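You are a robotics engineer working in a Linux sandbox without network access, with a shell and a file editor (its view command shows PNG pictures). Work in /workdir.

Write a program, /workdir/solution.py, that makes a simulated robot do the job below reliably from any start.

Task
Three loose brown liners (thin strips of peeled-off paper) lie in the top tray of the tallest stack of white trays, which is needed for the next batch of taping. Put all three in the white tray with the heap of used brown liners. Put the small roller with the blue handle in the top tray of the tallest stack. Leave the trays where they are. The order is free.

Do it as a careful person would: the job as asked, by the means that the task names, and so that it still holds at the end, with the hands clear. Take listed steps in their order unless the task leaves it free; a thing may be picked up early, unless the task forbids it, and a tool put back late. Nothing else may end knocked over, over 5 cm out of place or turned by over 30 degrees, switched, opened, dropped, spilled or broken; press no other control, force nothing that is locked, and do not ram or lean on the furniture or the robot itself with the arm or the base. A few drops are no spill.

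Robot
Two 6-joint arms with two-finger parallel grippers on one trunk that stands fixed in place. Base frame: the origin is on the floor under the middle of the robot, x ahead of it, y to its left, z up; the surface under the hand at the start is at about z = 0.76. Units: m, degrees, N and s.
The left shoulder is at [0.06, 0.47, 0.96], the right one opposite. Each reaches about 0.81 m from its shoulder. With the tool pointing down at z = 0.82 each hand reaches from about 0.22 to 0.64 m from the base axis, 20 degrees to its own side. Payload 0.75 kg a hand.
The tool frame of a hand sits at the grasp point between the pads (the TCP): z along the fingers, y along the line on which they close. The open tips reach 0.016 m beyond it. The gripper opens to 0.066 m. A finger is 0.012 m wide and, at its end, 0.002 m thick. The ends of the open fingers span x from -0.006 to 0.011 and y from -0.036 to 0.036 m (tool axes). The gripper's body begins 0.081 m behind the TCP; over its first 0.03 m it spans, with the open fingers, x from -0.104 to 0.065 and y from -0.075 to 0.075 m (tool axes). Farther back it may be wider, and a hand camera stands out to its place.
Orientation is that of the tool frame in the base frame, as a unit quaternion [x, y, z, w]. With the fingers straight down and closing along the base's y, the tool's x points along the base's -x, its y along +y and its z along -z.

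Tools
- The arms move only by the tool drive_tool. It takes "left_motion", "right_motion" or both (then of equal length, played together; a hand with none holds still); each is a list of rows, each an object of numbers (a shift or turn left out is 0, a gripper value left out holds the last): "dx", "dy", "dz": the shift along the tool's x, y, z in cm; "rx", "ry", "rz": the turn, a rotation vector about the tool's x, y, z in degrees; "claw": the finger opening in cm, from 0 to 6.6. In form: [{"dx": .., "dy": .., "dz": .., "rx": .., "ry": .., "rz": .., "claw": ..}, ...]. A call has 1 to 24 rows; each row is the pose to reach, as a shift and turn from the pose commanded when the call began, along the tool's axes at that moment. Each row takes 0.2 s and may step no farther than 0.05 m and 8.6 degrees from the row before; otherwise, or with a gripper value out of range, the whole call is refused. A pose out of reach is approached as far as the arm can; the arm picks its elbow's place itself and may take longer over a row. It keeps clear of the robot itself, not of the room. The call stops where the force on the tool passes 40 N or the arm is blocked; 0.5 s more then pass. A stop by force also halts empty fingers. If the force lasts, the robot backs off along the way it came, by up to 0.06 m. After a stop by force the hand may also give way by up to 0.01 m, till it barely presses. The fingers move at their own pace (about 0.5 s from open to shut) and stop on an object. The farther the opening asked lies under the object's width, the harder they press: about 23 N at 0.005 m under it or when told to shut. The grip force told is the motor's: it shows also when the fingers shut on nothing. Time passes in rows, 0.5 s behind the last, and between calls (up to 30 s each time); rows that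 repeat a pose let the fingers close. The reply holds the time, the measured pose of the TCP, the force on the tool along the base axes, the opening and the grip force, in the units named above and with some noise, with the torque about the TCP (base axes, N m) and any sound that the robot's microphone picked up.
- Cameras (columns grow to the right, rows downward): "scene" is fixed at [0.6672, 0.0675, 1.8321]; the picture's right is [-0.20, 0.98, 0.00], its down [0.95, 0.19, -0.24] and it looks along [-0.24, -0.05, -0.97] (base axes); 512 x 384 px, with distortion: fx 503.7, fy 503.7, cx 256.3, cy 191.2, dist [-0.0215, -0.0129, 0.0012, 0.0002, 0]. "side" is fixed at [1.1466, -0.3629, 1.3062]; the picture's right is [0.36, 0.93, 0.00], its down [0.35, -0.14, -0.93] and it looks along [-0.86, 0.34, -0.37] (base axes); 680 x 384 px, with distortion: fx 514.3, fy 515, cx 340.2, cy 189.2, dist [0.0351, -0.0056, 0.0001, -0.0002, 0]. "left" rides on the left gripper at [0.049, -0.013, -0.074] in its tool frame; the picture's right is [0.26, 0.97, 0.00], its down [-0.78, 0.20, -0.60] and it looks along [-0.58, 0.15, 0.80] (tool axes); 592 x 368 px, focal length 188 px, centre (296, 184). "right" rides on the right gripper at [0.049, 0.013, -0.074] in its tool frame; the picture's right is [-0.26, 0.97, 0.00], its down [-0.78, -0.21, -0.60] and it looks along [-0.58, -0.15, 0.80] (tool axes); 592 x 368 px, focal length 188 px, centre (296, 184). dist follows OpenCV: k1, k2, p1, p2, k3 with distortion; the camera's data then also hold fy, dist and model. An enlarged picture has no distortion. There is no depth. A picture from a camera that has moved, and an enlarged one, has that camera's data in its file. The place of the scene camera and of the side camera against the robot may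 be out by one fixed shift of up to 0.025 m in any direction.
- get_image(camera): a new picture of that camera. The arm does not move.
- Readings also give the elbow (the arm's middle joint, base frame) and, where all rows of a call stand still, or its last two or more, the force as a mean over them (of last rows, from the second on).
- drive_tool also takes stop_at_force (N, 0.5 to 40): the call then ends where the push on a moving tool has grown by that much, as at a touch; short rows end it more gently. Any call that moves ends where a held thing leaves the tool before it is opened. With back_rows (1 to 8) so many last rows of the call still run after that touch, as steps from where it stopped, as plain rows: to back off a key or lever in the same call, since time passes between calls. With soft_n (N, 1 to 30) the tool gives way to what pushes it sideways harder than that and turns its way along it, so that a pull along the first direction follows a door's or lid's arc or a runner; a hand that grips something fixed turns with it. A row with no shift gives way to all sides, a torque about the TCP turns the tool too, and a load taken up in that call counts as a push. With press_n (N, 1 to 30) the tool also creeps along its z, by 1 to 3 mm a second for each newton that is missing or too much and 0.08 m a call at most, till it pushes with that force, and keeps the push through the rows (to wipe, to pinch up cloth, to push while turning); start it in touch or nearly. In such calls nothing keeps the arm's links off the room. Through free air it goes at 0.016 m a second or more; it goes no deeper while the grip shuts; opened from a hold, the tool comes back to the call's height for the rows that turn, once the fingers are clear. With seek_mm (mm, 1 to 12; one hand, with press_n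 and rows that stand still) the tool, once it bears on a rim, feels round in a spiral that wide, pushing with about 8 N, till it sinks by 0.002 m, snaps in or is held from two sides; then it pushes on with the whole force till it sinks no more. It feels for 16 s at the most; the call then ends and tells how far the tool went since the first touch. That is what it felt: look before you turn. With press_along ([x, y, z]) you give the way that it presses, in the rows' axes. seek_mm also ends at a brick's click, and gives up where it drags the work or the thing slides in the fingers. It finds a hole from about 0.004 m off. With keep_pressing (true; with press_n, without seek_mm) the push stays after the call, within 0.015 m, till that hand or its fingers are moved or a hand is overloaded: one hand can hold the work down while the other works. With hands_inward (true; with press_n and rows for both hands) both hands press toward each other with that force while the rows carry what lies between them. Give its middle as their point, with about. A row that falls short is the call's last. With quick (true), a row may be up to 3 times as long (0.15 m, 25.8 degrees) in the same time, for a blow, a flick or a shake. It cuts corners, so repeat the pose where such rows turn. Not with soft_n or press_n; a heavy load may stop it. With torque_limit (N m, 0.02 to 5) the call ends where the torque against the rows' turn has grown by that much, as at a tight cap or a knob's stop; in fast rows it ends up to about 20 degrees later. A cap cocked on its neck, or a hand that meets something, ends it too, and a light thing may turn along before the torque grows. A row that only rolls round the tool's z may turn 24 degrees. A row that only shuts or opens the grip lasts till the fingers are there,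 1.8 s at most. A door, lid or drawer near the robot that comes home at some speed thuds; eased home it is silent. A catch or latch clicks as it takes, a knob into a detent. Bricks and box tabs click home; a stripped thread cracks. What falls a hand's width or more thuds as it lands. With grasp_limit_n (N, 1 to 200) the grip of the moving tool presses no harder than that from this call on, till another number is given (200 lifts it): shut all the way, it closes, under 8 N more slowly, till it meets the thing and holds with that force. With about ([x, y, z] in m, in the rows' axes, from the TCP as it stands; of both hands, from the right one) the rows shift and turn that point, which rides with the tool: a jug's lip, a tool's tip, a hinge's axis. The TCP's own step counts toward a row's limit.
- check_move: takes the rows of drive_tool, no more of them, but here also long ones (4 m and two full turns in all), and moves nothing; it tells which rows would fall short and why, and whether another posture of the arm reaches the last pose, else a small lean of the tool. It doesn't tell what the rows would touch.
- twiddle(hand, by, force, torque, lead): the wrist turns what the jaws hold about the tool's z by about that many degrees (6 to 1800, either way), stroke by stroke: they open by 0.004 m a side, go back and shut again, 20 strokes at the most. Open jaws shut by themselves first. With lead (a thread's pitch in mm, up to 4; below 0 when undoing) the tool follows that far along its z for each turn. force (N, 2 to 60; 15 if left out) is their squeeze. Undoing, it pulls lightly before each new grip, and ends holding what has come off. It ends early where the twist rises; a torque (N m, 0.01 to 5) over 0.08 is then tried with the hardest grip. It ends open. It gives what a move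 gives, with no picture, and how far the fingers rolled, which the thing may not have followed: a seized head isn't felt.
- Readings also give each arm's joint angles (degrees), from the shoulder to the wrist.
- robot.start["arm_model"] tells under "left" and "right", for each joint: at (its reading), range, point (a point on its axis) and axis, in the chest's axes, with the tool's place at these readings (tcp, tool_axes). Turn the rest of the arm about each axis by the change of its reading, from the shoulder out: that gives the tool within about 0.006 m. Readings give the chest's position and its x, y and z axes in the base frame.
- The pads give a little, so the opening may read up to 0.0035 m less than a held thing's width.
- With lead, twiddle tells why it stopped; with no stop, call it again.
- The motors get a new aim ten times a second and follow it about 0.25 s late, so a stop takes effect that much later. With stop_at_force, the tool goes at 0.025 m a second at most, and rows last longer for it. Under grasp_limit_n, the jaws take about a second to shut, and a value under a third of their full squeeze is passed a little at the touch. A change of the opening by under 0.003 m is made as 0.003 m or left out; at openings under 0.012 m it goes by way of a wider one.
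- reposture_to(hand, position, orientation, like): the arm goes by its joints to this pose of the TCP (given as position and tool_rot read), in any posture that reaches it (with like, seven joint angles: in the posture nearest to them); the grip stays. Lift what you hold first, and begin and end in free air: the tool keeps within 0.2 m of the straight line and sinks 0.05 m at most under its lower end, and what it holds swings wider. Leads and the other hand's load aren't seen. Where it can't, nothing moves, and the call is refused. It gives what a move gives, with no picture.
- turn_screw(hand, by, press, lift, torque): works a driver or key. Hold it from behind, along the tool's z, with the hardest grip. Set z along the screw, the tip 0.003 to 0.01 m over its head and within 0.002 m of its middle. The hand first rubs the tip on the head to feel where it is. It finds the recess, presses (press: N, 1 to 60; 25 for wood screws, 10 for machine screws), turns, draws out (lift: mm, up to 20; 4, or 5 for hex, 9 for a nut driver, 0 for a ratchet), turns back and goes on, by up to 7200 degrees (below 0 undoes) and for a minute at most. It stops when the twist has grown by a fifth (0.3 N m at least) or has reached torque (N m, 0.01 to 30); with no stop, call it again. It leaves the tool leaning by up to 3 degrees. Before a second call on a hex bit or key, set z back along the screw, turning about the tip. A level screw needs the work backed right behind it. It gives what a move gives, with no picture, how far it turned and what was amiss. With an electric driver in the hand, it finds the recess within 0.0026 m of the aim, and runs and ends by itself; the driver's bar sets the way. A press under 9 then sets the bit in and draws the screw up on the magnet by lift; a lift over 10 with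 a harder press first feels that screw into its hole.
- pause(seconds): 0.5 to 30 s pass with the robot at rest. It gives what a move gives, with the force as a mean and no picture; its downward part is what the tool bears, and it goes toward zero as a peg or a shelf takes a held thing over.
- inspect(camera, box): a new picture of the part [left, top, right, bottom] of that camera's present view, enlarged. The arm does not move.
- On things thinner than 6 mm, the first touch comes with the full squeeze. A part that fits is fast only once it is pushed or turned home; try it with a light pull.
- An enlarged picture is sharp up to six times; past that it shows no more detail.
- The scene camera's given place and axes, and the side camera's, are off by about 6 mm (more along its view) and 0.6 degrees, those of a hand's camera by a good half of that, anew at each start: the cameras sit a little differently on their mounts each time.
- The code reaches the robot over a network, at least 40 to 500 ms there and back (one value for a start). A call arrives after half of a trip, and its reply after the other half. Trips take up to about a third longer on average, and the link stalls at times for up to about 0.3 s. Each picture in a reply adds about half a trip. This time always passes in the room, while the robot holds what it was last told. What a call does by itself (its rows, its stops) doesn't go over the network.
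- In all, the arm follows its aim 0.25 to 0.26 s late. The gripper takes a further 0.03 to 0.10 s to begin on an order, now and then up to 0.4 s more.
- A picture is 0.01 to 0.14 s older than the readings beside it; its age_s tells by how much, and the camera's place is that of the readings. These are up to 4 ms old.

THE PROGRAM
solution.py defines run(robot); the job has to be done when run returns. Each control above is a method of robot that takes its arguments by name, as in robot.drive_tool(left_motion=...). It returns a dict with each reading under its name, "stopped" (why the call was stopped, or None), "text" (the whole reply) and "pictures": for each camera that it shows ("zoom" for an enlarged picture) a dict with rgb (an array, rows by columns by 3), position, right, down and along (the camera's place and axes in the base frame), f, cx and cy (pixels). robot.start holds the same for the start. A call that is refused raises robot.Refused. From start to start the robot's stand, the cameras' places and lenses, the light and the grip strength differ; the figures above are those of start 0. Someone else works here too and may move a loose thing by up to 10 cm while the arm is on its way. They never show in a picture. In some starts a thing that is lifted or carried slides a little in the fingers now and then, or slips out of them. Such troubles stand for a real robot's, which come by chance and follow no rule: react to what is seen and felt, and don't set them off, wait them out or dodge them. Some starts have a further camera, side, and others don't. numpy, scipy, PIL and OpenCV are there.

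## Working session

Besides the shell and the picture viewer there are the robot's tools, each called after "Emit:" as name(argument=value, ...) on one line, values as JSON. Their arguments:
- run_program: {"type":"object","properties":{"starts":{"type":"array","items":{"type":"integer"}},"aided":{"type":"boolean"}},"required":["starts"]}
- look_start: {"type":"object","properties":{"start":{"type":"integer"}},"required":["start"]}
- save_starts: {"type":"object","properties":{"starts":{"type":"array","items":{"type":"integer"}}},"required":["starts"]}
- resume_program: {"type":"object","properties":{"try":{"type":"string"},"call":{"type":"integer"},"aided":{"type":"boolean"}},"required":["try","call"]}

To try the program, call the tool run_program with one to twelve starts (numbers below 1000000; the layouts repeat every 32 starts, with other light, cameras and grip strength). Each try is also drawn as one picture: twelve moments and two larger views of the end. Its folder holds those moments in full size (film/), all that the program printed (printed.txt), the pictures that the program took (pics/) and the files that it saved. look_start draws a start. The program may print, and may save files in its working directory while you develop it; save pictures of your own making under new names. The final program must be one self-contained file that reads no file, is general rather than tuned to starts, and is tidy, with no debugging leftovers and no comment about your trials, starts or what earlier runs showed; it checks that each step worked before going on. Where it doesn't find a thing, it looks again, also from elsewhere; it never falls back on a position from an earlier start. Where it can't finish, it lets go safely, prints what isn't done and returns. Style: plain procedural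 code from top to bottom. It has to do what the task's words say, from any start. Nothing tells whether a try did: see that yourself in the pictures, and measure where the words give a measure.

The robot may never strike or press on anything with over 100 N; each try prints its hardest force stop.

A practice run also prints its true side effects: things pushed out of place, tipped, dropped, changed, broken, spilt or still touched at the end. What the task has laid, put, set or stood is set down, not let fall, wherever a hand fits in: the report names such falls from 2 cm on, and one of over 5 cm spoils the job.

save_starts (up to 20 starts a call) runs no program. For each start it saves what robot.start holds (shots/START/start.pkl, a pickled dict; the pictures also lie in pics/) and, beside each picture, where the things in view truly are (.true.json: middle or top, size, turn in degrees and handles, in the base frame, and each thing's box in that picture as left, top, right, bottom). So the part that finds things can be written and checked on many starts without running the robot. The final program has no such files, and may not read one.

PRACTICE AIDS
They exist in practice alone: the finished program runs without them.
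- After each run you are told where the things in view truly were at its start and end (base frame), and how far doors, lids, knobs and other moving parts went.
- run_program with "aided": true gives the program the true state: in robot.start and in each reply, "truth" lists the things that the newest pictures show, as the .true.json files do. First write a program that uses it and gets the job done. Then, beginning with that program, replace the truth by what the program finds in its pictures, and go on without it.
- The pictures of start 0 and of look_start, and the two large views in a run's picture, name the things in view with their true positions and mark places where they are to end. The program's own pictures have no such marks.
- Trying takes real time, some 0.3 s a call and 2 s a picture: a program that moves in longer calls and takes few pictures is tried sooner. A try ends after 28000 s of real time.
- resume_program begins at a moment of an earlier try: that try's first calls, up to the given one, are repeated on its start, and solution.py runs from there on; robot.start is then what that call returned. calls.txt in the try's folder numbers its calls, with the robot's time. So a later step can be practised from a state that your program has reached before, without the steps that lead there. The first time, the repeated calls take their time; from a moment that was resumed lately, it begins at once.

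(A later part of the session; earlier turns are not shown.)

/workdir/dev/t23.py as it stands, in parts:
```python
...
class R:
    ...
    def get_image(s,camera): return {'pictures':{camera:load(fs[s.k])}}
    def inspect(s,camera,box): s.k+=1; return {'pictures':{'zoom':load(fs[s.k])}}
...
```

```bash
cd /workdir && sed -n 520,995p solution.py
```

```text
        for _ in range(4):
            spot = points[np.linalg.norm(points - spot, axis=1) < 0.018].mean(0)
        local = points[np.linalg.norm(points - spot, axis=1) < 0.035]
        heading = bearing(long_axis(local) if len(local) > 20 else axis) + skew
        xy = spot + turn(heading)[:, :, 1] * aside[:, None]
        behind = ((spot - liner["outline"]) @ turn(heading)[:, :, 0].T).max(0)
        poses.append(np.c_[xy, np.full(len(xy), liner["floor"]), heading, tilt])
        costs.append(1.2 * abs(wrap(skew, 180)) + 0.5 * abs(tilt) + 1.5 * np.maximum(tilt - 36, 0) + 2000 * abs(aside)
                     + 300 * np.linalg.norm(spot - wanted) + 3000 * np.maximum(0.018 + 0.0003 * tilt - behind, 0))
    return best_pose(job, hand, np.vstack(poses), np.concatenate(costs), LINER_OPENING, shift)


def placings(tray, thing, grip, tilts, clutter):
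    """Poses that lay a thing, held by this grip, in a tray; cheap where it is clear of walls and clutter."""
    options = grid(np.arange(-0.13, 0.131, 0.01), np.arange(-0.09, 0.091, 0.01), np.arange(-180, 180, 10))
    xy, heading = options[:, :2] @ turn(tray[3]).T + tray[:2], options[:, 2] + tray[3]
    held = (thing["outline"] - grip[:2]) @ turn(grip[3])
    held = np.vstack([held * part for part in np.linspace(0, 1, 7)])
    laid = xy[:, None] + held @ turn(heading).transpose(0, 2, 1)
    costs = 60000 * np.maximum(0.045 - wall_clearance(tray, laid).min(1), 0) ** 2
    if len(clutter):
        distance = cKDTree(clutter[::7]).query(laid, distance_upper_bound=0.05)[0]
        costs += 400 * np.maximum(0.04 - distance[:, 0], 0) + 400 * np.maximum(0.025 - distance.min(1), 0)
    poses = [np.c_[xy, np.full(len(xy), tray[2] - RIM_HEIGHT), heading, np.full(len(xy), tilt)] for tilt in tilts]
    return np.vstack(poses), np.tile(costs, len(tilts))


def clutter_besides(job, thing):
    others = [other for other in job["liners"] + [job["roller"]] if other is not None and other is not thing]
    return np.vstack([job["heap"]] + [other["points"] for other in others])


def plan_liner_place(job, hand, liner, grip):
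    """Where to lay a liner: in the heap's tray, or on the tall stack where the hand on that side can take it."""
    tilts, clutter = np.unique(np.r_[0, 12, 24, 36, max(grip[4], 0)]), clutter_besides(job, liner)
    if hand == heap_hand(job):
        poses, costs = placings(job["heap tray"], liner, grip, tilts, clutter)
    else:
        poses, costs = placings(job["trays"][0], liner, grip, tilts, clutter)
        away = poses[:, :2] - SHOULDER[heap_hand(job)][:2]
        costs = 2 * costs + 600 * np.linalg.norm(away, axis=1) + 0.3 * abs(wrap(poses[:, 3] - bearing(away), 180))
    return best_pose(job, hand, poses, costs + 0.5 * abs(poses[:, 4] - grip[4]), LINER_OPENING)[0]


def plan_roller_place(job, hand, roller, grip):
    """A place on the tall stack with the tilt of the grip, so that the roller comes down level."""
    poses, costs = placings(job["trays"][0], roller, grip, [grip[4]], clutter_besides(job, roller))
    return best_pose(job, hand, poses, costs + 0.03 * abs(wrap(poses[:, 3] - grip[3])), ROLLER_OPENING)


def plan_roller_grip(job, hand, roller, shift=(0, 0)):
    """A grip across the handle near the balance point with which the tall stack can be reached too."""
    best = (None, np.inf)
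    along = np.array([BALANCE_POINT, BALANCE_POINT - 0.012, BALANCE_POINT - 0.024])
    spots = roller["middle"] + along[:, None] * roller["way"]
    for tilt, heading in grid(np.arange(0, 41, 8), bearing(roller["way"]) + np.array([0, 180])):
        poses = np.c_[spots, np.tile([roller["floor"], heading, tilt], (len(spots), 1))]
        grip, cost = best_pose(job, hand, poses, 0.5 * tilt + 1000 * (BALANCE_POINT - along), ROLLER_OPENING, shift)
        if cost < best[1]:
            cost += plan_roller_place(job, hand, roller, grip)[1]
            best = min(best, (grip, cost), key=lambda choice: choice[1])
    return best


def plan_leaning_grip(job, hand, middle, way):
    """A grip square to a handle that points any way, with the fingertips reaching a little past it."""
    along, depth, heading, tilt = grid((0, 0.012, BALANCE_POINT, 0.034), (0.003, 0.008, 0.013, 0.018),
                                       np.arange(-180, 180, 10), np.arange(0, 55, 6)).T
    axes = tool_axes(heading, tilt)
    tips = middle + along[:, None] * way + depth[:, None] * axes[:, :, 2]
    tips[:, 2] = np.maximum(tips[:, 2], TABLE_Z)
    costs = 200 * abs(axes[:, :, 1] @ way) + 100 * abs(axes[:, :, 2] @ way)
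    costs += 1000 * abs(along - BALANCE_POINT) - 5000 * depth
    return best_pose(job, hand, np.c_[tips, heading, tilt], costs, FULL_OPENING)[0]


def heap_hand(job):
    return min(SHOULDER, key=lambda hand: np.linalg.norm(SHOULDER[hand][:2] - job["heap tray"][:2]))


# ---------------------------------------------------------------- moving

def read_pose(job, hand):
    """The TCP and the tool's axes as the motors read them. Commands are given in these axes."""
    reading = job["reading"]
    return np.array(reading[hand + "_position"]), Rotation.from_quat(reading[hand + "_tool_rot"]).as_matrix()


def tcp_pose(job, hand):
    tcp, axes = read_pose(job, hand)
    return tcp, job["lean"][hand] @ axes


def fingertips(job, hand):
    tcp, axes = tcp_pose(job, hand)
    return tcp + tip_offset(axes)


def finger_gap(job, hand):
    return job["reading"][hand + "_finger_gap"]


def safe_height(job):
    """A fingertip height that clears every stack: before any is known, that of the lower hand."""
    return job["trays"][0][2] + 0.07 if job["trays"] else min(fingertips(job, hand)[2] for hand in SHOULDER)


def drive(job, hand, rows, **options):
    """Play rows on one hand. False if the call was stopped or refused."""
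    try:
        job["reading"] = job["robot"].drive_tool(**{hand + "_motion": rows}, **options)
    except job["robot"].Refused:
        return False
    return not job["reading"]["stopped"]


def arm_path(hand, start, end, pace):
    """TCP poses from start to end that swing the wrist round the shoulder and keep it in reach."""
    wrists = [tcp - WRIST_TO_TCP * axes[:, 2] - SHOULDER[hand] for tcp, axes in (start, end)]
    first, last = (np.array([np.linalg.norm(wrist[:2]), bearing(wrist), wrist[2]]) for wrist in wrists)
    last[0] = min(last[0], np.sqrt(FULL_REACH ** 2 - last[2] ** 2))
    # Turns are taken from the untwisted hand, so that the last joint never goes round the back.
    begin, finish = (Rotation.from_matrix(tool_axes(polar[1], 0).T @ pose[1]).as_rotvec()
                     for polar, pose in ((first, start), (last, end)))
    for count in range(1, 200):
        parts = np.linspace(0, 1, count + 1)[:, None]
        radius, swing, height = (first + parts * (last - first)).T
        twists = Rotation.from_rotvec(begin + parts * (finish - begin))
        turns = Rotation.from_matrix(tool_axes(swing, 0 * swing)) * twists
        tcps = SHOULDER[hand] + np.c_[radius[:, None] * turn(swing)[:, :, 0], height] + turns.apply(WRIST_TO_TCP * UP)
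        if np.linalg.norm(np.diff(tcps, axis=0), axis=1).max() <= pace \
                and np.degrees((turns[:-1].inv() * turns[1:]).magnitude()).max() <= 200 * pace:
            break
    return list(zip(tcps, turns.as_matrix()))


def move(job, hand, pose, claw=None, pace=0.035):
    """Move toward a pose. Joint friction alone can stop a call, so a stop is followed by a slower try."""
    axes = tool_axes(pose[3], pose[4])
    goal = (pose[:3] - tip_offset(axes), job["lean"][hand].T @ axes)
    for speed in (1, 0.5, 0.3):
        path = arm_path(hand, read_pose(job, hand), goal, pace * speed)
        for first in range(0, len(path) - 1, 24):
            origin, frame = path[first]
            rows = []
            for tcp, tool in path[first + 1:first + 25]:
                step = np.r_[100 * (tcp - origin) @ frame, Rotation.from_matrix(frame.T @ tool).as_rotvec(degrees=True)]
                rows.append(dict(zip(("dx", "dy", "dz", "rx", "ry", "rz"), step.tolist())))
            if claw is not None:
                rows[0]["claw"] = claw
            if not drive(job, hand, rows):
                break
        else:
            return True
    return False


def settle(job, hand, pose, level=0.012, pace=0.02):
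    """Repeat a move until the soft joints have brought the fingertips there."""
    for _ in range(4):
        if not move(job, hand, pose, pace=pace):
            return False
        error = fingertips(job, hand) - pose[:3]
        if np.linalg.norm(error[:2]) < 0.003 and abs(error[2]) < level:
            break
    return True


def drawn_back(pose, height):
    """The pose drawn back along the fingers until it is higher by so much."""
    fingers = tool_axes(pose[3], pose[4])[:, 2]
    return pose + np.r_[fingers * height / fingers[2], 0, 0]


def raised(pose, height):
    return pose + (0, 0, height, 0, 0)


def present_pose(job, hand):
    axes = tcp_pose(job, hand)[1]
    return np.r_[fingertips(job, hand), bearing(axes[:, 1]) - 90, np.degrees(np.arcsin(-axes[2, 0]))]


def travel(job, hand, pose, claw=None, pace=0.035):
    """Go up clear of the stacks, across, and down to a pose."""
    height = safe_height(job)
    above = present_pose(job, hand)
    above[2] = height
    for _ in range(3):
        if fingertips(job, hand)[2] < height - 0.02 and not move(job, hand, above, pace=pace):
            return False
    above = raised(pose, max(height - pose[2], 0))
    if not move(job, hand, above, claw, pace):
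        return False
    if above[2] - pose[2] > 0.05 and np.linalg.norm(fingertips(job, hand)[:2] - pose[:2]) > 0.008:
        move(job, hand, above, pace=pace)
    return above[2] == pose[2] or move(job, hand, pose, pace=pace)


def park(job, hand, stand_off=0):
    """Bring a hand high and to its own side, out of the scene camera's view of the trays."""
    swing = np.sign(SHOULDER[hand][1]) * (45 + 20 * stand_off)
    pose = np.r_[SHOULDER[hand][:2] + 0.27 * turn(swing)[:, 0], max(safe_height(job), TABLE_Z + 0.3), swing, 0]
    if np.linalg.norm(fingertips(job, hand) - pose[:3]) > 0.06:
        travel(job, hand, pose)


def set_fingers(job, hand, claw, **options):
    return drive(job, hand, [{"claw": claw}] * 2, **options)


def touch_down(job, hand, force):
    """Creep straight down until a light push takes the hand no lower."""
    for rows in (12, 6, 8, 8, 8):
        before = fingertips(job, hand)[2]
        drive(job, hand, [{"dz": 0}] * rows, press_n=force, press_along=(-read_pose(job, hand)[1][2]).tolist())
        if rows < 12 and before - fingertips(job, hand)[2] < 0.001:
            break
    return fingertips(job, hand)[2]


def ease_up(job, hand, height):
    """Rise in small steps until the fingertips have just left what they touch."""
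    goal = fingertips(job, hand)[2] + height
    for _ in range(12):
        drive(job, hand, [dict(zip(("dx", "dy", "dz"), (0.4 * read_pose(job, hand)[1][2]).tolist()))])
        if fingertips(job, hand)[2] >= goal:
            break


# ---------------------------------------------------------------- the steps of the job

def straddle(job, hand, thing, plan, opening):
    """Set the open fingertips on the floor on either side of a thing, guided by the hand's camera.

    plan(shift) gives the grip for the thing shifted from where it was surveyed. Returns that grip,
    or None if the thing is no longer there.
    """
    floor, shift = thing["floor"], np.zeros(2)
    if not travel(job, hand, drawn_back(raised(plan(shift), 0.03), 0.045), opening):
        return None
    shift = match(hand_picture(job, hand), thing, floor, shift, 0.05 + 0.005 * job["misses"])
    for slack in (0.007, 0.011, 0.015):
        grip = None if shift is None else plan(shift)
        if grip is None or not settle(job, hand, drawn_back(np.r_[grip[:2] + shift, floor + 0.02, grip[3:]], 0.015)):
            return None
        from_above = hand_picture(job, hand)
        shift = match(from_above, thing, floor, shift, 0.03)
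        if shift is None or not settle(job, hand, np.r_[grip[:2] + shift, floor + 0.026, grip[3:]], level=0.02):
            return None
        floor = touch_down(job, hand, 4 if job["misses"] else 2)
        earlier, shift = (match(pic, thing, floor, shift, 0.035) for pic in (from_above, hand_picture(job, hand)))
        if shift is None or abs(floor - thing["floor"]) > 0.045:
            return None
        if grip[4] > 20 and earlier is not None:
            # A leaning hand's camera now skims the floor, so distance is judged from the higher view.
            ahead = turn(grip[3])[:, 0]
            shift = shift + ahead * (ahead @ (earlier - shift))
        if thing["floor"] > job["trays"][0][2] - 0.03 and np.linalg.norm(shift) < 0.04:
            job["shifts seen"].append(job["camera shift"][:2] + shift)
            job["shifts felt"].append(job["camera shift"][2] + floor - thing["floor"])
        along, across = abs((fingertips(job, hand)[:2] - grip[:2] - shift) @ turn(grip[3]))
        if along < slack and across < 0.006:
            return grip
        move(job, hand, raised(present_pose(job, hand), 0.045))
    return None


def lay_down(job, hand, pose, force):
    """Lower the hand onto a pose, or where it is if it can't get there, until it or what it holds touches."""
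    arrived = settle(job, hand, raised(pose, 0.028))
    return touch_down(job, hand, force) < pose[2] + 0.025 and arrived


def carry(job, hand, pose, force):
    """Take what the hand holds over the stacks and set it down at a pose. True if the hand got there."""
    if travel(job, hand, raised(pose, 0.065), pace=0.025):
        return lay_down(job, hand, pose, force)
    touch_down(job, hand, force)
    return False


def release(job, hand, opening):
    """Open the fingers just off the floor, so that they don't drag the tray, and rise."""
    ease_up(job, hand, 0.002)
    set_fingers(job, hand, opening)
    move(job, hand, raised(present_pose(job, hand), 0.06), pace=0.015)


def fetch_liner(job):
    """Take the easiest loose liner to the heap's tray, or nearer to the hand that can."""
    relay_cost = max(90 - 25 * job["misses"], 15) if job["relays"] < LINER_COUNT else 300
    choices = [(plan_liner_grip(job, hand, liner)[1] + relay_cost * (hand != heap_hand(job)), hand, liner)
               for liner in job["liners"] for hand in SHOULDER]
    cost, hand, liner = min(choices, key=lambda choice: choice[0])
    grip = None
    if np.isfinite(cost):
        grip = straddle(job, hand, liner, lambda shift: plan_liner_grip(job, hand, liner, shift)[0], LINER_OPENING)
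    place = None if grip is None else plan_liner_place(job, hand, liner, grip)
    job["misses"] += 1
    if place is None:
        return
    spot = present_pose(job, hand)
    set_fingers(job, hand, LINER_PINCH)
    if finger_gap(job, hand) < 0.009:
        # Rising to one side keeps a liner that stays behind out of line with the fingertips.
        across = turn(spot[3])[:, 1]
        across *= 0.035 * np.sign(across @ (SHOULDER[hand][:2] - spot[:2]))
        move(job, hand, drawn_back(spot, 0.075) + np.r_[across, 0, 0, 0], pace=0.015)
        if left_behind(job, hand, liner, spot):
            lay_down(job, hand, spot, 2)
        elif carry(job, hand, place, 2) and hand != heap_hand(job):
            job["relays"], job["misses"] = job["relays"] + 1, 0
    release(job, hand, LINER_OPENING)


def look_beside_stack(job, hand, distance):
    """Two hand pictures of the table at some distance to this hand's side of the tall stack, and their middle."""
    stack, side = job["trays"][0], np.sign(SHOULDER[hand][1])
    yaw, pics = wrap(stack[3], 90), []
    for ahead in (-0.14, -0.05):
        xy = stack[:2] + turn(yaw) @ (ahead, side * distance)
        travel(job, hand, np.r_[xy, safe_height(job), yaw - 80 * side, 0], FULL_OPENING)
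        pics.append(hand_picture(job, hand))
    return pics, stack[:2] + turn(yaw) @ (0, side * distance)


def search_stack(job):
    """Look for liners in the tall stack with a hand's camera from two sides, since glare can hide them from above."""
    stack, hand, views = job["trays"][0], heap_hand(job), []
    for heading in bearing(stack[:2] - SHOULDER[hand][:2]) + np.array([15, -15]):
        xy = stack[:2] - 0.15 * turn(heading)[:, 0]
        travel(job, hand, np.r_[xy, stack[2] + 0.14, heading, 30], FULL_OPENING)
        views.append(find_paper(hand_picture(job, hand), stack, job["trays"], None, "deep brown"))
    return max(views, key=paper_area)


def search_table(job, some_missing):
    """Look for liners on the table from above and, if some are missing, with the hands' cameras beside the stack."""
    strays = find_strays(job["overview"], job["trays"], job["trays"][0], (0.3, 0.45))
    for hand in sorted(SHOULDER, key=lambda hand: hand != heap_hand(job)):
        if some_missing and not strays:
            pics, centre = look_beside_stack(job, hand, 0.17)
            strays = max((find_strays(pic, job["trays"], centre, (0.22, 0.12)) for pic in pics), key=len)
    return strays


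def search_roller(job):
    """Look for the roller with the hands' cameras. Gives the hand, the handle's middle and the way to the wheel."""
    for hand in sorted(SHOULDER, key=lambda hand: hand == heap_hand(job)):
        for distance in (0.16, 0.23, 0.3, 0.37):
            pics, centre = look_beside_stack(job, hand, distance)
            handle, wheel = (triangulate(pics, colour, centre, (0.24, 0.16)) for colour in ("handle", "wheel"))
            if handle is not None and wheel is not None and abs(np.linalg.norm(wheel - handle) - WHEEL_POINT) < 0.04:
                return hand, handle, (wheel - handle) / np.linalg.norm(wheel - handle)
    return None


def holds_roller(job, hand):
    return 0.005 < finger_gap(job, hand) < 0.035


def deliver_roller(job, hand, place):
    """Shut the fingers on the roller and set it down at a place. True if it stayed in them till then."""
    set_fingers(job, hand, 0.0)
    carried = holds_roller(job, hand)
    if carried:
        here = present_pose(job, hand)
        move(job, hand, np.r_[here[:2], safe_height(job), here[3:]], pace=0.022)
        if abs(here[4] - place[4]) > 10:
            move(job, hand, np.r_[here[:2], safe_height(job), here[3], place[4]], pace=0.022)
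        carried = holds_roller(job, hand) and carry(job, hand, place, 4) and holds_roller(job, hand)
    set_fingers(job, hand, ROLLER_OPENING)
    move(job, hand, drawn_back(present_pose(job, hand), 0.07), pace=0.015)
    return carried


def fetch_roller(job):
    """Take the roller by its handle from a tray's floor to the tall stack. True if it was set down there."""
    roller = job["roller"]
    cost, hand = min((plan_roller_grip(job, hand, roller)[1], hand) for hand in SHOULDER)
    job["misses"] += 1
    if not np.isfinite(cost):
        return False
    grip = straddle(job, hand, roller, lambda shift: plan_roller_grip(job, hand, roller, shift)[0], ROLLER_OPENING)
    place = None if grip is None else plan_roller_place(job, hand, roller, grip)[0]
    if place is None:
        return False
    job["misses"] = 0
    return deliver_roller(job, hand, place)


def fetch_leaning_roller(job):
    """The same for a roller that doesn't lie on a tray's floor. It swings level in the fingers as it is set down."""
    found = search_roller(job)
    if found is None:
        return False
    hand, middle, way = found
    grip = plan_leaning_grip(job, hand, middle, way)
    if grip is None:
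        return False
    wheel_heading = grip[3] + 180 * (tool_axes(grip[3], grip[4])[:, 0] @ way > 0)
    roller = {"outline": roller_outline(grip[:2] - BALANCE_POINT * turn(wheel_heading)[:, 0], wheel_heading)}
    place = plan_roller_place(job, hand, roller, np.r_[grip[:4], 0])[0]
    before = drawn_back(grip, 0.05 * np.cos(np.radians(grip[4])))
    if place is None or not (travel(job, hand, before, FULL_OPENING) and settle(job, hand, before, level=0.005)):
        return False
    settle(job, hand, grip, level=0.008, pace=0.008)
    return deliver_roller(job, hand, place)


def roller_in_place(job):
    stack, roller = job["trays"][0], job["roller"]
    if roller is None or roller["floor"] < stack[2] - 0.03:
        return False
    return covers(stack, roller["outline"], FLOOR_HALF + 0.005).all()


def look_round(job):
    """Survey the bench; failing that, again with the arms farther aside, and with the side camera if there is one."""
    if any(survey(job, "scene", stand_off) for stand_off in range(3)):
        return True
    return "side" in job["robot"].start["pictures"] and survey(job, "side", 2)


def clear_liners(job):
    """Bring the loose liners to the heap's tray one by one. Returns how many were seen to arrive."""
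    arrived = 0
    for _ in range(5 * LINER_COUNT):
        some_missing = arrived < LINER_COUNT and not job["liners"]
        if some_missing or job["misses"] in (2, 4, 6):
            job["liners"] = search_stack(job) or job["liners"]
        job["liners"] = job["liners"] or search_table(job, some_missing)
        if not job["liners"] or job["misses"] > 6:
            break
        before = cKDTree(in_tray_axes(job["heap tray"], job["heap"]))
        loose = paper_area(job["liners"])
        fetch_liner(job)
        if not look_round(job):
            break
        gained = (before.query(in_tray_axes(job["heap tray"], job["heap"]))[0] > 0.006).sum()
        if min(gained, loose - paper_area(job["liners"])) > 40:
            arrived, job["misses"] = arrived + 1, 0
    return arrived


def stow_roller(job):
    """Bring the roller to the tall stack, again if it slips on the way, until it is seen to lie there."""
    job["misses"] = 0
    for _ in range(6):
        on_a_floor = job["roller"] is not None and job["misses"] < 3
        set_down = fetch_roller(job) if on_a_floor else fetch_leaning_roller(job)
        if not look_round(job) or set_down and roller_in_place(job):
            break


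def run(robot):
    job = {"robot": robot, "reading": robot.start, "trays": [], "misses": 0, "relays": 0,
           "shifts seen": [np.zeros(2)], "shifts felt": [],
           "lean": dict.fromkeys(SHOULDER, np.eye(3)), "mount error": dict.fromkeys(SHOULDER, np.zeros(3))}
    if not look_round(job):
        print("Not done: the tallest stack and the tray with the heap can't both be seen.")
        return
    arrived = clear_liners(job)
    left_over = len(job["liners"])
    stow_roller(job)
    if left_over or job["liners"]:
        print(f"Not done: {left_over or len(job['liners'])} liner(s) still lie outside the tray with the heap.")
    elif arrived < LINER_COUNT:
        print(f"Not confirmed: no loose liner is in view, but only {arrived} were seen to arrive.")
    if not roller_in_place(job):
        print("Not done: the roller isn't in the top tray of the tallest stack.")
```

```bash
cd /workdir && ls runs/034_start233426/pics | grep png | tr '\n' ' '; python - <<'E'
import glob, cv2, numpy as np, json, os
fs=sorted(glob.glob('runs/034_start233426/pics/*_left.png'))
print(len(fs))
ims=[]
for f in fs[9:]:
    im=cv2.imread(f); im=cv2.resize(im,(355,221)); cv2.putText(im,os.path.basename(f),(4,16),0,0.5,(0,255,255),1); ims.append(im)
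while len(ims)%5: ims.append(np.zeros_like(ims[0]))
cv2.imwrite('view/h233426.png',np.vstack([np.hstack(ims[i:i+5]) for i in range(0,len(ims),5)]))
E
```

```text
000_left.png 000_right.png 000_scene.png 000_side.png 005_scene.png 006_zoom.png 007_zoom.png 008_zoom.png 013_left.png 017_left.png 024_left.png 028_left.png 052_scene.png 053_zoom.png 054_zoom.png 055_zoom.png 060_left.png 062_left.png 069_left.png 072_left.png 095_scene.png 096_zoom.png 097_zoom.png 098_zoom.png 103_left.png 105_left.png 110_left.png 113_left.png 133_scene.png 134_zoom.png 135_zoom.png 136_zoom.png 141_left.png 143_left.png 147_left.png 151_left.png 155_left.png 161_left.png 178_scene.png 179_zoom.png 180_zoom.png 181_zoom.png 184_left.png 186_left.png 190_left.png 193_left.png 198_scene.png 199_zoom.png 200_zoom.png 201_zoom.png 205_left.png 209_left.png 214_left.png 217_left.png 222_left.png 227_left.png 246_scene.png 247_zoom.png 248_zoom.png 249_zoom.png 252_left.png 254_left.png 257_left.png 261_left.png 265_left.png 270_left.png 292_scene.png 293_zoom.png 294_zoom.png 295_zoom.png 299_left.png 302_left.png 308_left.png 312_left.png 332_scene.png 333_zoom.png 334_zoom.png 335_zoom.png 338_right.png 340_right.png 345_right.png 359_scene.png 360_zoom.png 361_zoom.png 362_zoom.png 39
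```

View /workdir/view/h233426.png

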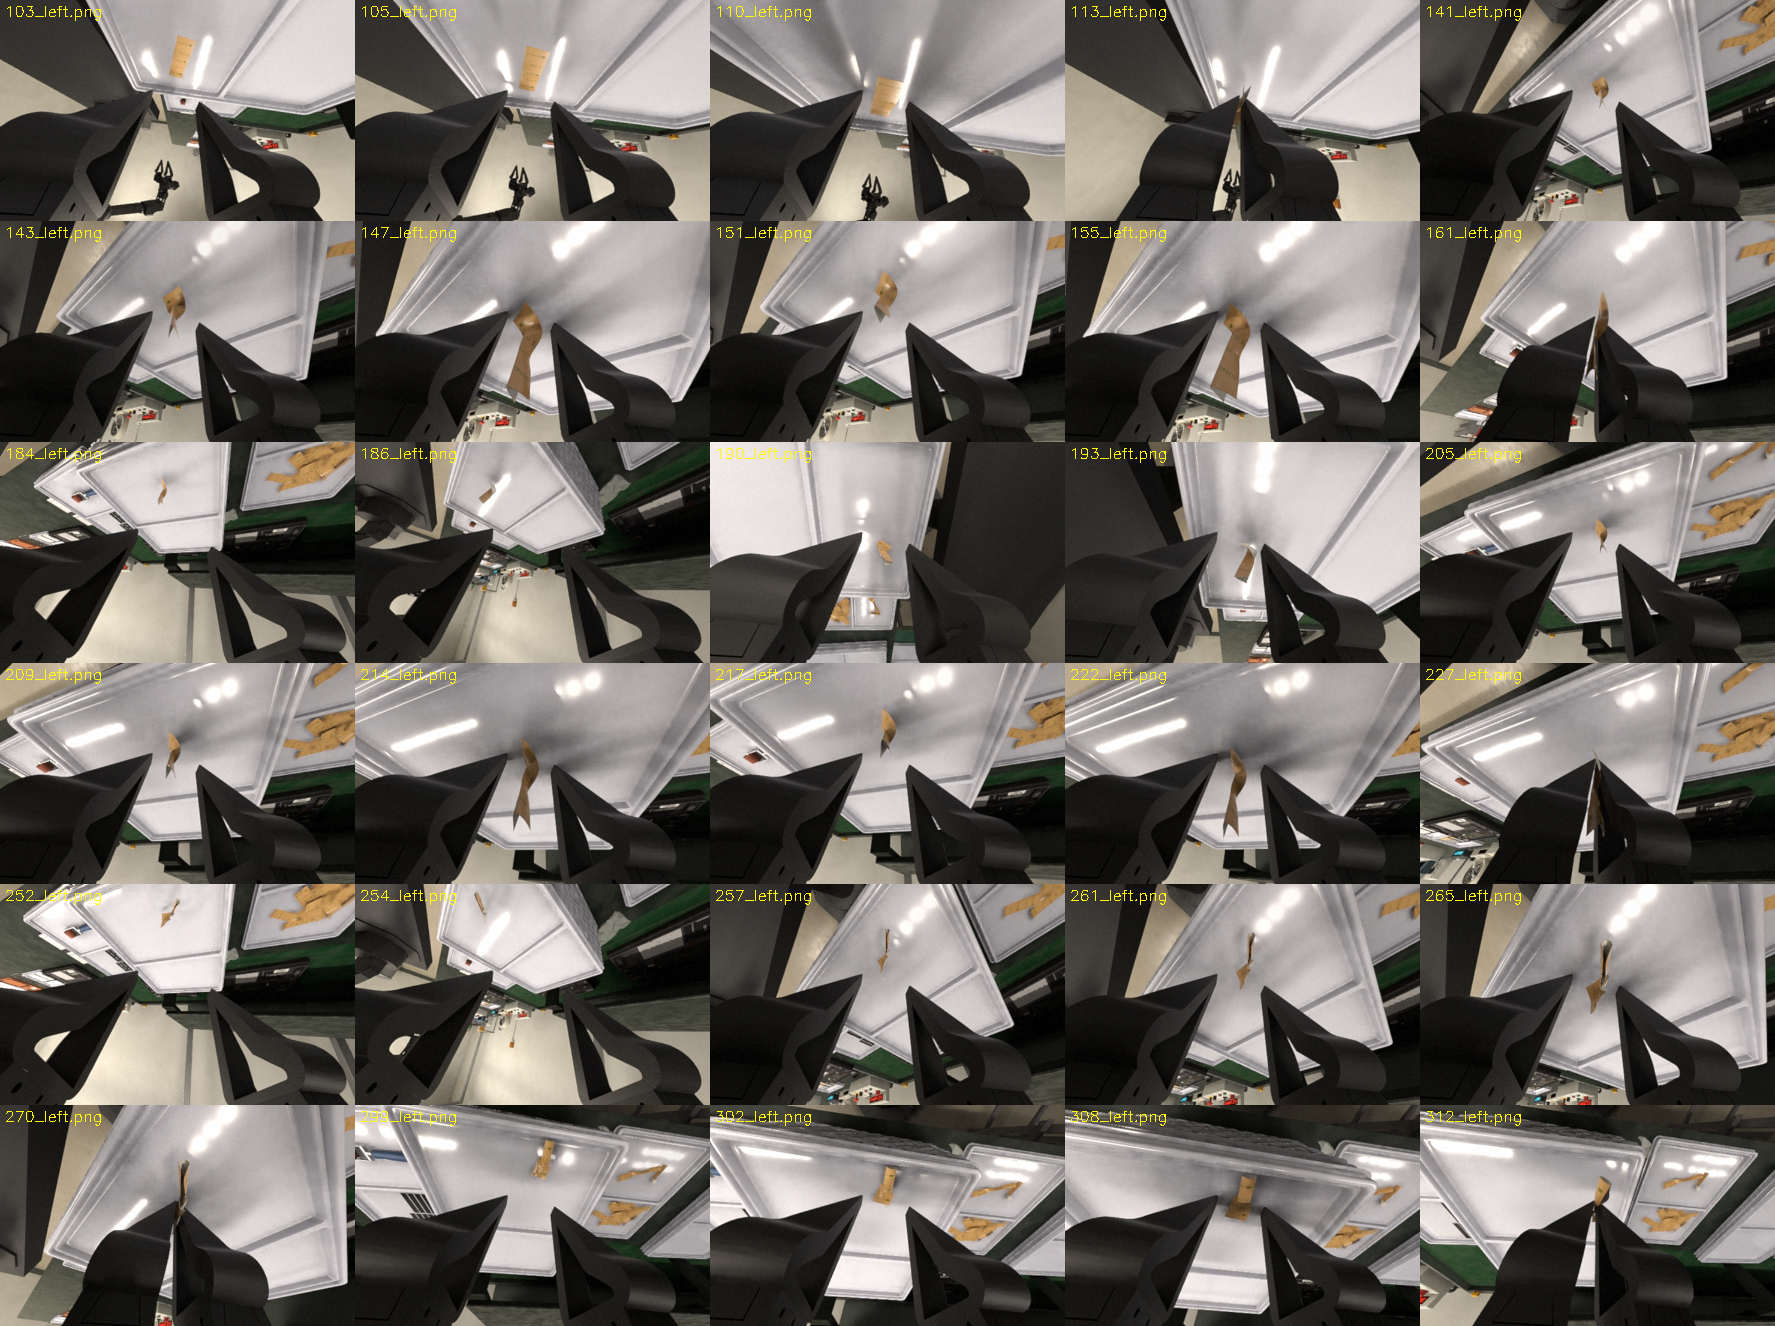

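```bash
cd /workdir; cat dev/wrap.py; cat dev/ed.py
```

```text
# ---- dev wrapper
import pickle as _pk, traceback as _tb
np.set_printoptions(precision=3,suppress=True,linewidth=200)
_LOG=[];_OUT=[]
def _say(*a): _OUT.append(f"{len(_LOG)-1} "+' '.join(str(x) for x in a))
def _fmt(v):
    if isinstance(v,dict) and 'points' in v: return f"<{v['colour']} {v['points'].mean(0)} z{v['floor']:.3f} n{len(v['points'])}>"
    if isinstance(v,dict): return ''
    if callable(v): return ''
    if isinstance(v,(list,tuple)): return '('+' '.join(_fmt(x) for x in v)+')'
    if isinstance(v,(float,np.floating)): return f'{v:.4f}'
    return ' '.join(str(v).split())
def _trace(name):
    f=globals()[name]
    def g(*a,**k):
        r=f(*a,**k); x=''
        if name in('survey',) and 'heap' in a[0]:
            j=a[0]; x=f"t {j['reading']['t']} shift {j['camera shift']} trays {_fmt(j['trays'])} liners {_fmt(j['liners'])} roller {_fmt(j['roller'])} heap {len(j['heap'])}"
        elif len(a)>1 and isinstance(a[1],str) and name in('set_fingers','touch_down','ease_up','lay_down'): x=f"tip {fingertips(a[0],a[1])} gap {finger_gap(a[0],a[1])} {a[0]['reading'][a[1]+'_grasp_force']} F {a[0]['reading'][a[1]+'_contact_force']} roll {np.degrees(tcp_pose(a[0],a[1])[1][2,1]):.1f}"
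        _say(name,_fmt(a),'->',_fmt(r),x); return r
    globals()[name]=g
for _n in 'survey search_stack search_table search_roller triangulate match left_behind plan_liner_grip plan_liner_place plan_roller_grip plan_roller_place set_fingers touch_down ease_up straddle fetch_liner fetch_roller fetch_leaning_roller'.split():
    if _n in globals(): _trace(_n)
class _Proxy:
    def __init__(s,r): s.r=r; s.start=r.start; s.Refused=r.Refused; _LOG.append(('start',{},r.start))
    def __getattr__(s,n):
        def f(**k):
            r=getattr(s.r,n)(**k); _LOG.append((n,dict(k,tag=k.get('camera','')+('z' if n=='inspect' else '')),r))
            if r.get('stopped'): _say('STOP',r['stopped'][:110])
            ex=[l for l in r['text'].split('\n') if 'sound' in l or 'thud' in l or 'heard' in l]
            if ex: _say('SOUND',ex)
            return r
        return f
_run=run
def run(robot):
    try: _run(_Proxy(robot))
    finally:
        open('out.txt','w').write('\n'.join(_OUT)+'\n'); _pk.dump(_LOG,open('log.pkl','wb'))
s=open('/workdir/dev/main.py').read()
def rep(a,b):
    global s
    assert s.count(a)==1,(s.count(a),a); s=s.replace(a,b)
def func(name,new):
    global s
    i=s.index('def '+name+'('); j=s.index('\n\n\n',i) if '\n\n\n' in s[i:] else len(s)-1
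    s=s[:i]+new.strip('\n')+s[j:]
def save(): open('/workdir/dev/main.py','w').write(s)
```

```bash
cd /workdir && cat > solution.py <<'E'
import numpy as np
from scipy.spatial.transform import Rotation
def run(robot):
    st={'r':robot.start}
    def show(tag):
        r=st['r']; print(tag,r['left_position'],r['left_contact_force'],r['left_finger_gap'],r['left_grasp_force'],(r['stopped'] or '')[:90])
    def go(d,n=4,**k):
        R=Rotation.from_quat(st['r']['left_tool_rot']).as_matrix()
        v=100*np.array(d)@R
        st['r']=robot.drive_tool(left_motion=[dict(zip(('dx','dy','dz'),(v*(i+1)/n).tolist())) for i in range(n)],**k); show(str(d))
    show('start')
    st['r']=robot.pause(seconds=1); show('pause')
    robot.get_image(camera='side')
    robot.inspect(camera='side',box=[250,110,430,230])
    for d in ((0,0,0.04),(0,0,-0.02),(0,0.03,0),(0,-0.03,0),(0,0,0.04)):
        go(d)
    robot.get_image(camera='left')
    st['r']=robot.drive_tool(left_motion=[{'claw':0.0}]*3,grasp_limit_n=3); show('limit3')
    for d in ((0,0,0.04),(0,0.03,0)):
        go(d)
    robot.get_image(camera='left')
    st['r']=robot.drive_tool(left_motion=[{'claw':0.5}]*3); show('open .5')
    for d in ((0,0,0.04),(0,0.03,0)):
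        go(d)
    robot.get_image(camera='left')
E
```

```text
(no output)
```

Emit:
resume_program(try="034_start233426", call=138)

```text
start 233426: the program ran to its end; ended at 250 s after 17 calls; force stops 17, the hardest at 40 N; side effects: none; picture: runs/035_start233426/film.png
truly, at the start (base frame, m): used liner middle [0.364, 0.033, 0.92], its own corners [[0.381, 0.055, 0.922], [0.335, 0.029, 0.92], [0.346, 0.01, 0.92], [0.392, 0.036, 0.922]], 100% lying open; liner tray middle [0.464, 0.305, 0.768], turned -95.0 degrees; used liner middle [0.521, 0.01, 0.921], its own corners [[0.48, 0.041, 0.919], [0.544, -0.035, 0.926], [0.561, -0.02, 0.926], [0.497, 0.055, 0.919]], 100% lying open; used liner middle [0.356, -0.057, 0.921], its own corners [[0.355, -0.023, 0.92], [0.336, -0.084, 0.924], [0.357, -0.09, 0.924], [0.376, -0.029, 0.92]], 100% lying open; tape roller middle [0.345, -0.302, 0.811], turned -95.0 degrees; work tray middle [0.441, -0.017, 0.925], turned -97.0 degrees; battery tray middle [0.44, -0.016, 0.912], turned -97.0 degrees; battery tray middle [0.441, -0.016, 0.899], turned -97.0 degrees; battery tray middle [0.442, -0.016, 0.886], turned -97.0 degrees; battery tray middle [0.443, -0.016, 0.873], turned -97.0 degrees; battery tray middle [0.442, -0.016, 0.86], turned -97.0 degrees; battery tray middle [0.441, -0.016, 0.847], turned -97.0 degrees; battery tray middle [0.442, -0.016, 0.834], turned -97.0 degrees; battery tray middle [0.443, -0.017, 0.821], turned -97.0 degrees; battery tray middle [0.442, -0.017, 0.808], turned -97.0 degrees; battery tray middle [0.441, -0.016, 0.795], turned -97.0 degrees
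truly, at the end (base frame, m): used liner middle [0.383, 0.352, 0.769], its own corners [[0.406, 0.359, 0.771], [0.36, 0.361, 0.763], [0.358, 0.353, 0.763], [0.394, 0.347, 0.782]], 44% lying open; liner tray middle [0.464, 0.305, 0.768], turned -95.0 degrees; used liner middle [0.382, 0.3, 0.767], its own corners [[0.36, 0.344, 0.766], [0.388, 0.251, 0.768], [0.409, 0.259, 0.765], [0.376, 0.349, 0.763]], 84% lying open; used liner middle [0.342, 0.017, 0.985], its own corners [[0.328, 0.025, 1.01], [0.343, 0.0, 0.966], [0.358, 0.014, 0.958], [0.336, 0.02, 1.015]], 39% lying open; tape roller middle [0.345, -0.302, 0.811], turned -95.0 degrees; work tray middle [0.445, -0.018, 0.925], turned -96.0 degrees; battery tray middle [0.444, -0.018, 0.912], turned -96.0 degrees; battery tray middle [0.443, -0.018, 0.899], turned -96.0 degrees; battery tray middle [0.444, -0.018, 0.886], turned -96.0 degrees; battery tray middle [0.444, -0.018, 0.873], turned -96.0 degrees; battery tray middle [0.444, -0.018, 0.86], turned -97.0 degrees; battery tray middle [0.443, -0.018, 0.847], turned -97.0 degrees; battery tray middle [0.443, -0.018, 0.834], turned -97.0 degrees; battery tray middle [0.444, -0.018, 0.821], turned -97.0 degrees; battery tray middle [0.443, -0.018, 0.808], turned -97.0 degrees; battery tray middle [0.442, -0.018, 0.795], turned -97.0 degrees
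truly, parts that move: roller wheel turns from 0 (shut) to 360 (open) degrees: -0 at the start, -0 to -0 on the way, -0 at the end; left margin of the part-used tape sheet turns from 0 (shut) to 90 (open) degrees: -0 at the start, -0 to -0 on the way, -0 at the end
start [0.3564, 0.0072, 0.9956] [7.8, -13.0, 8.2] 0.002 0.5 stopped in row 3 (left hand): the force on the tool passed its limit at 40 N (the readings
pause [0.3565, 0.0072, 0.9953] [8.0, -13.0, 7.5] 0.002 0.0 
(0, 0, 0.04) [0.3568, 0.007, 1.0053] [18.8, -29.6, 17.2] 0.002 0.7 stopped in row 3 (left hand): the force on the tool passed its limit at 40 N (the readings
(0, 0, -0.02) [0.3571, 0.0069, 0.9961] [2.6, -2.6, 1.5] 0.002 0.4 stopped in row 3 (left hand): the force on the tool passed its limit at 40 N (the readings
(0, 0.03, 0) [0.3563, 0.0095, 0.9969] [-14.7, 24.6, -8.6] 0.0018 0.0 stopped in row 3 (left hand): the force on the tool passed its limit at 40 N (the readings
(0, -0.03, 0) [0.3573, -0.0068, 0.9887] [18.8, -32.7, 12.8] 0.0018 0.1 stopped in row 4 (left hand): the force on the tool passed its limit at 40 N (the readings
(0, 0, 0.04) [0.3587, -0.0039, 0.9947] [4.3, -5.9, 5.1] 0.0018 0.0 stopped in row 3 (left hand): the force on the tool passed its limit at 40 N (the readings
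limit3 [0.3588, -0.0039, 0.9947] [0.9, -1.7, 2.4] 0.0 16.4 
(0, 0, 0.04) [0.3576, -0.0021, 1.006] [-4.8, 8.3, -0.8] 0.0 16.2 
(0, 0.03, 0) [0.3564, 0.0029, 0.9896] [-18.7, 30.2, -12.4] 0.0 0.3 stopped in row 3 (left hand): the force on the tool passed its limit at 40 N (the readings
open .5 [0.3563, 0.0032, 0.9908] [9.0, -12.7, 5.9] 0.0059 0.0 
(0, 0, 0.04) [0.3577, 0.0023, 0.9943] [4.8, -7.2, 4.9] 0.0059 0.0 stopped in row 2 (left hand): the force on the tool passed its limit at 40 N (the readings
(0, 0.03, 0) [0.3558, 0.0051, 0.9916] [-4.3, 5.8, -2.3] 0.0059 0.1 stopped in row 3 (left hand): the force on the tool passed its limit at 40 N (the readings
```

```bash
cd /workdir && cp dev/main.py solution.py && ls runs/035_start233426/pics | grep png | tr '\n' ' '; python - <<'E'
import glob, cv2, numpy as np, os
fs=sorted(glob.glob('runs/035_start233426/pics/*.png'))
fs=[f for f in fs if not os.path.basename(f).startswith('000')][-5:]
ims=[]
for f in fs:
    im=cv2.imread(f); im=cv2.resize(im,(600,370)); cv2.putText(im,os.path.basename(f),(4,16),0,0.5,(0,255,255),1); ims.append(im)
while len(ims)%3: ims.append(np.zeros_like(ims[0]))
cv2.imwrite('view/a.png',np.vstack([np.hstack(ims[i:i+3]) for i in range(0,len(ims),3)]))
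E
```

```text
169_side.png 170_zoom.png 177_left.png 181_left.png 185_left.png 
```

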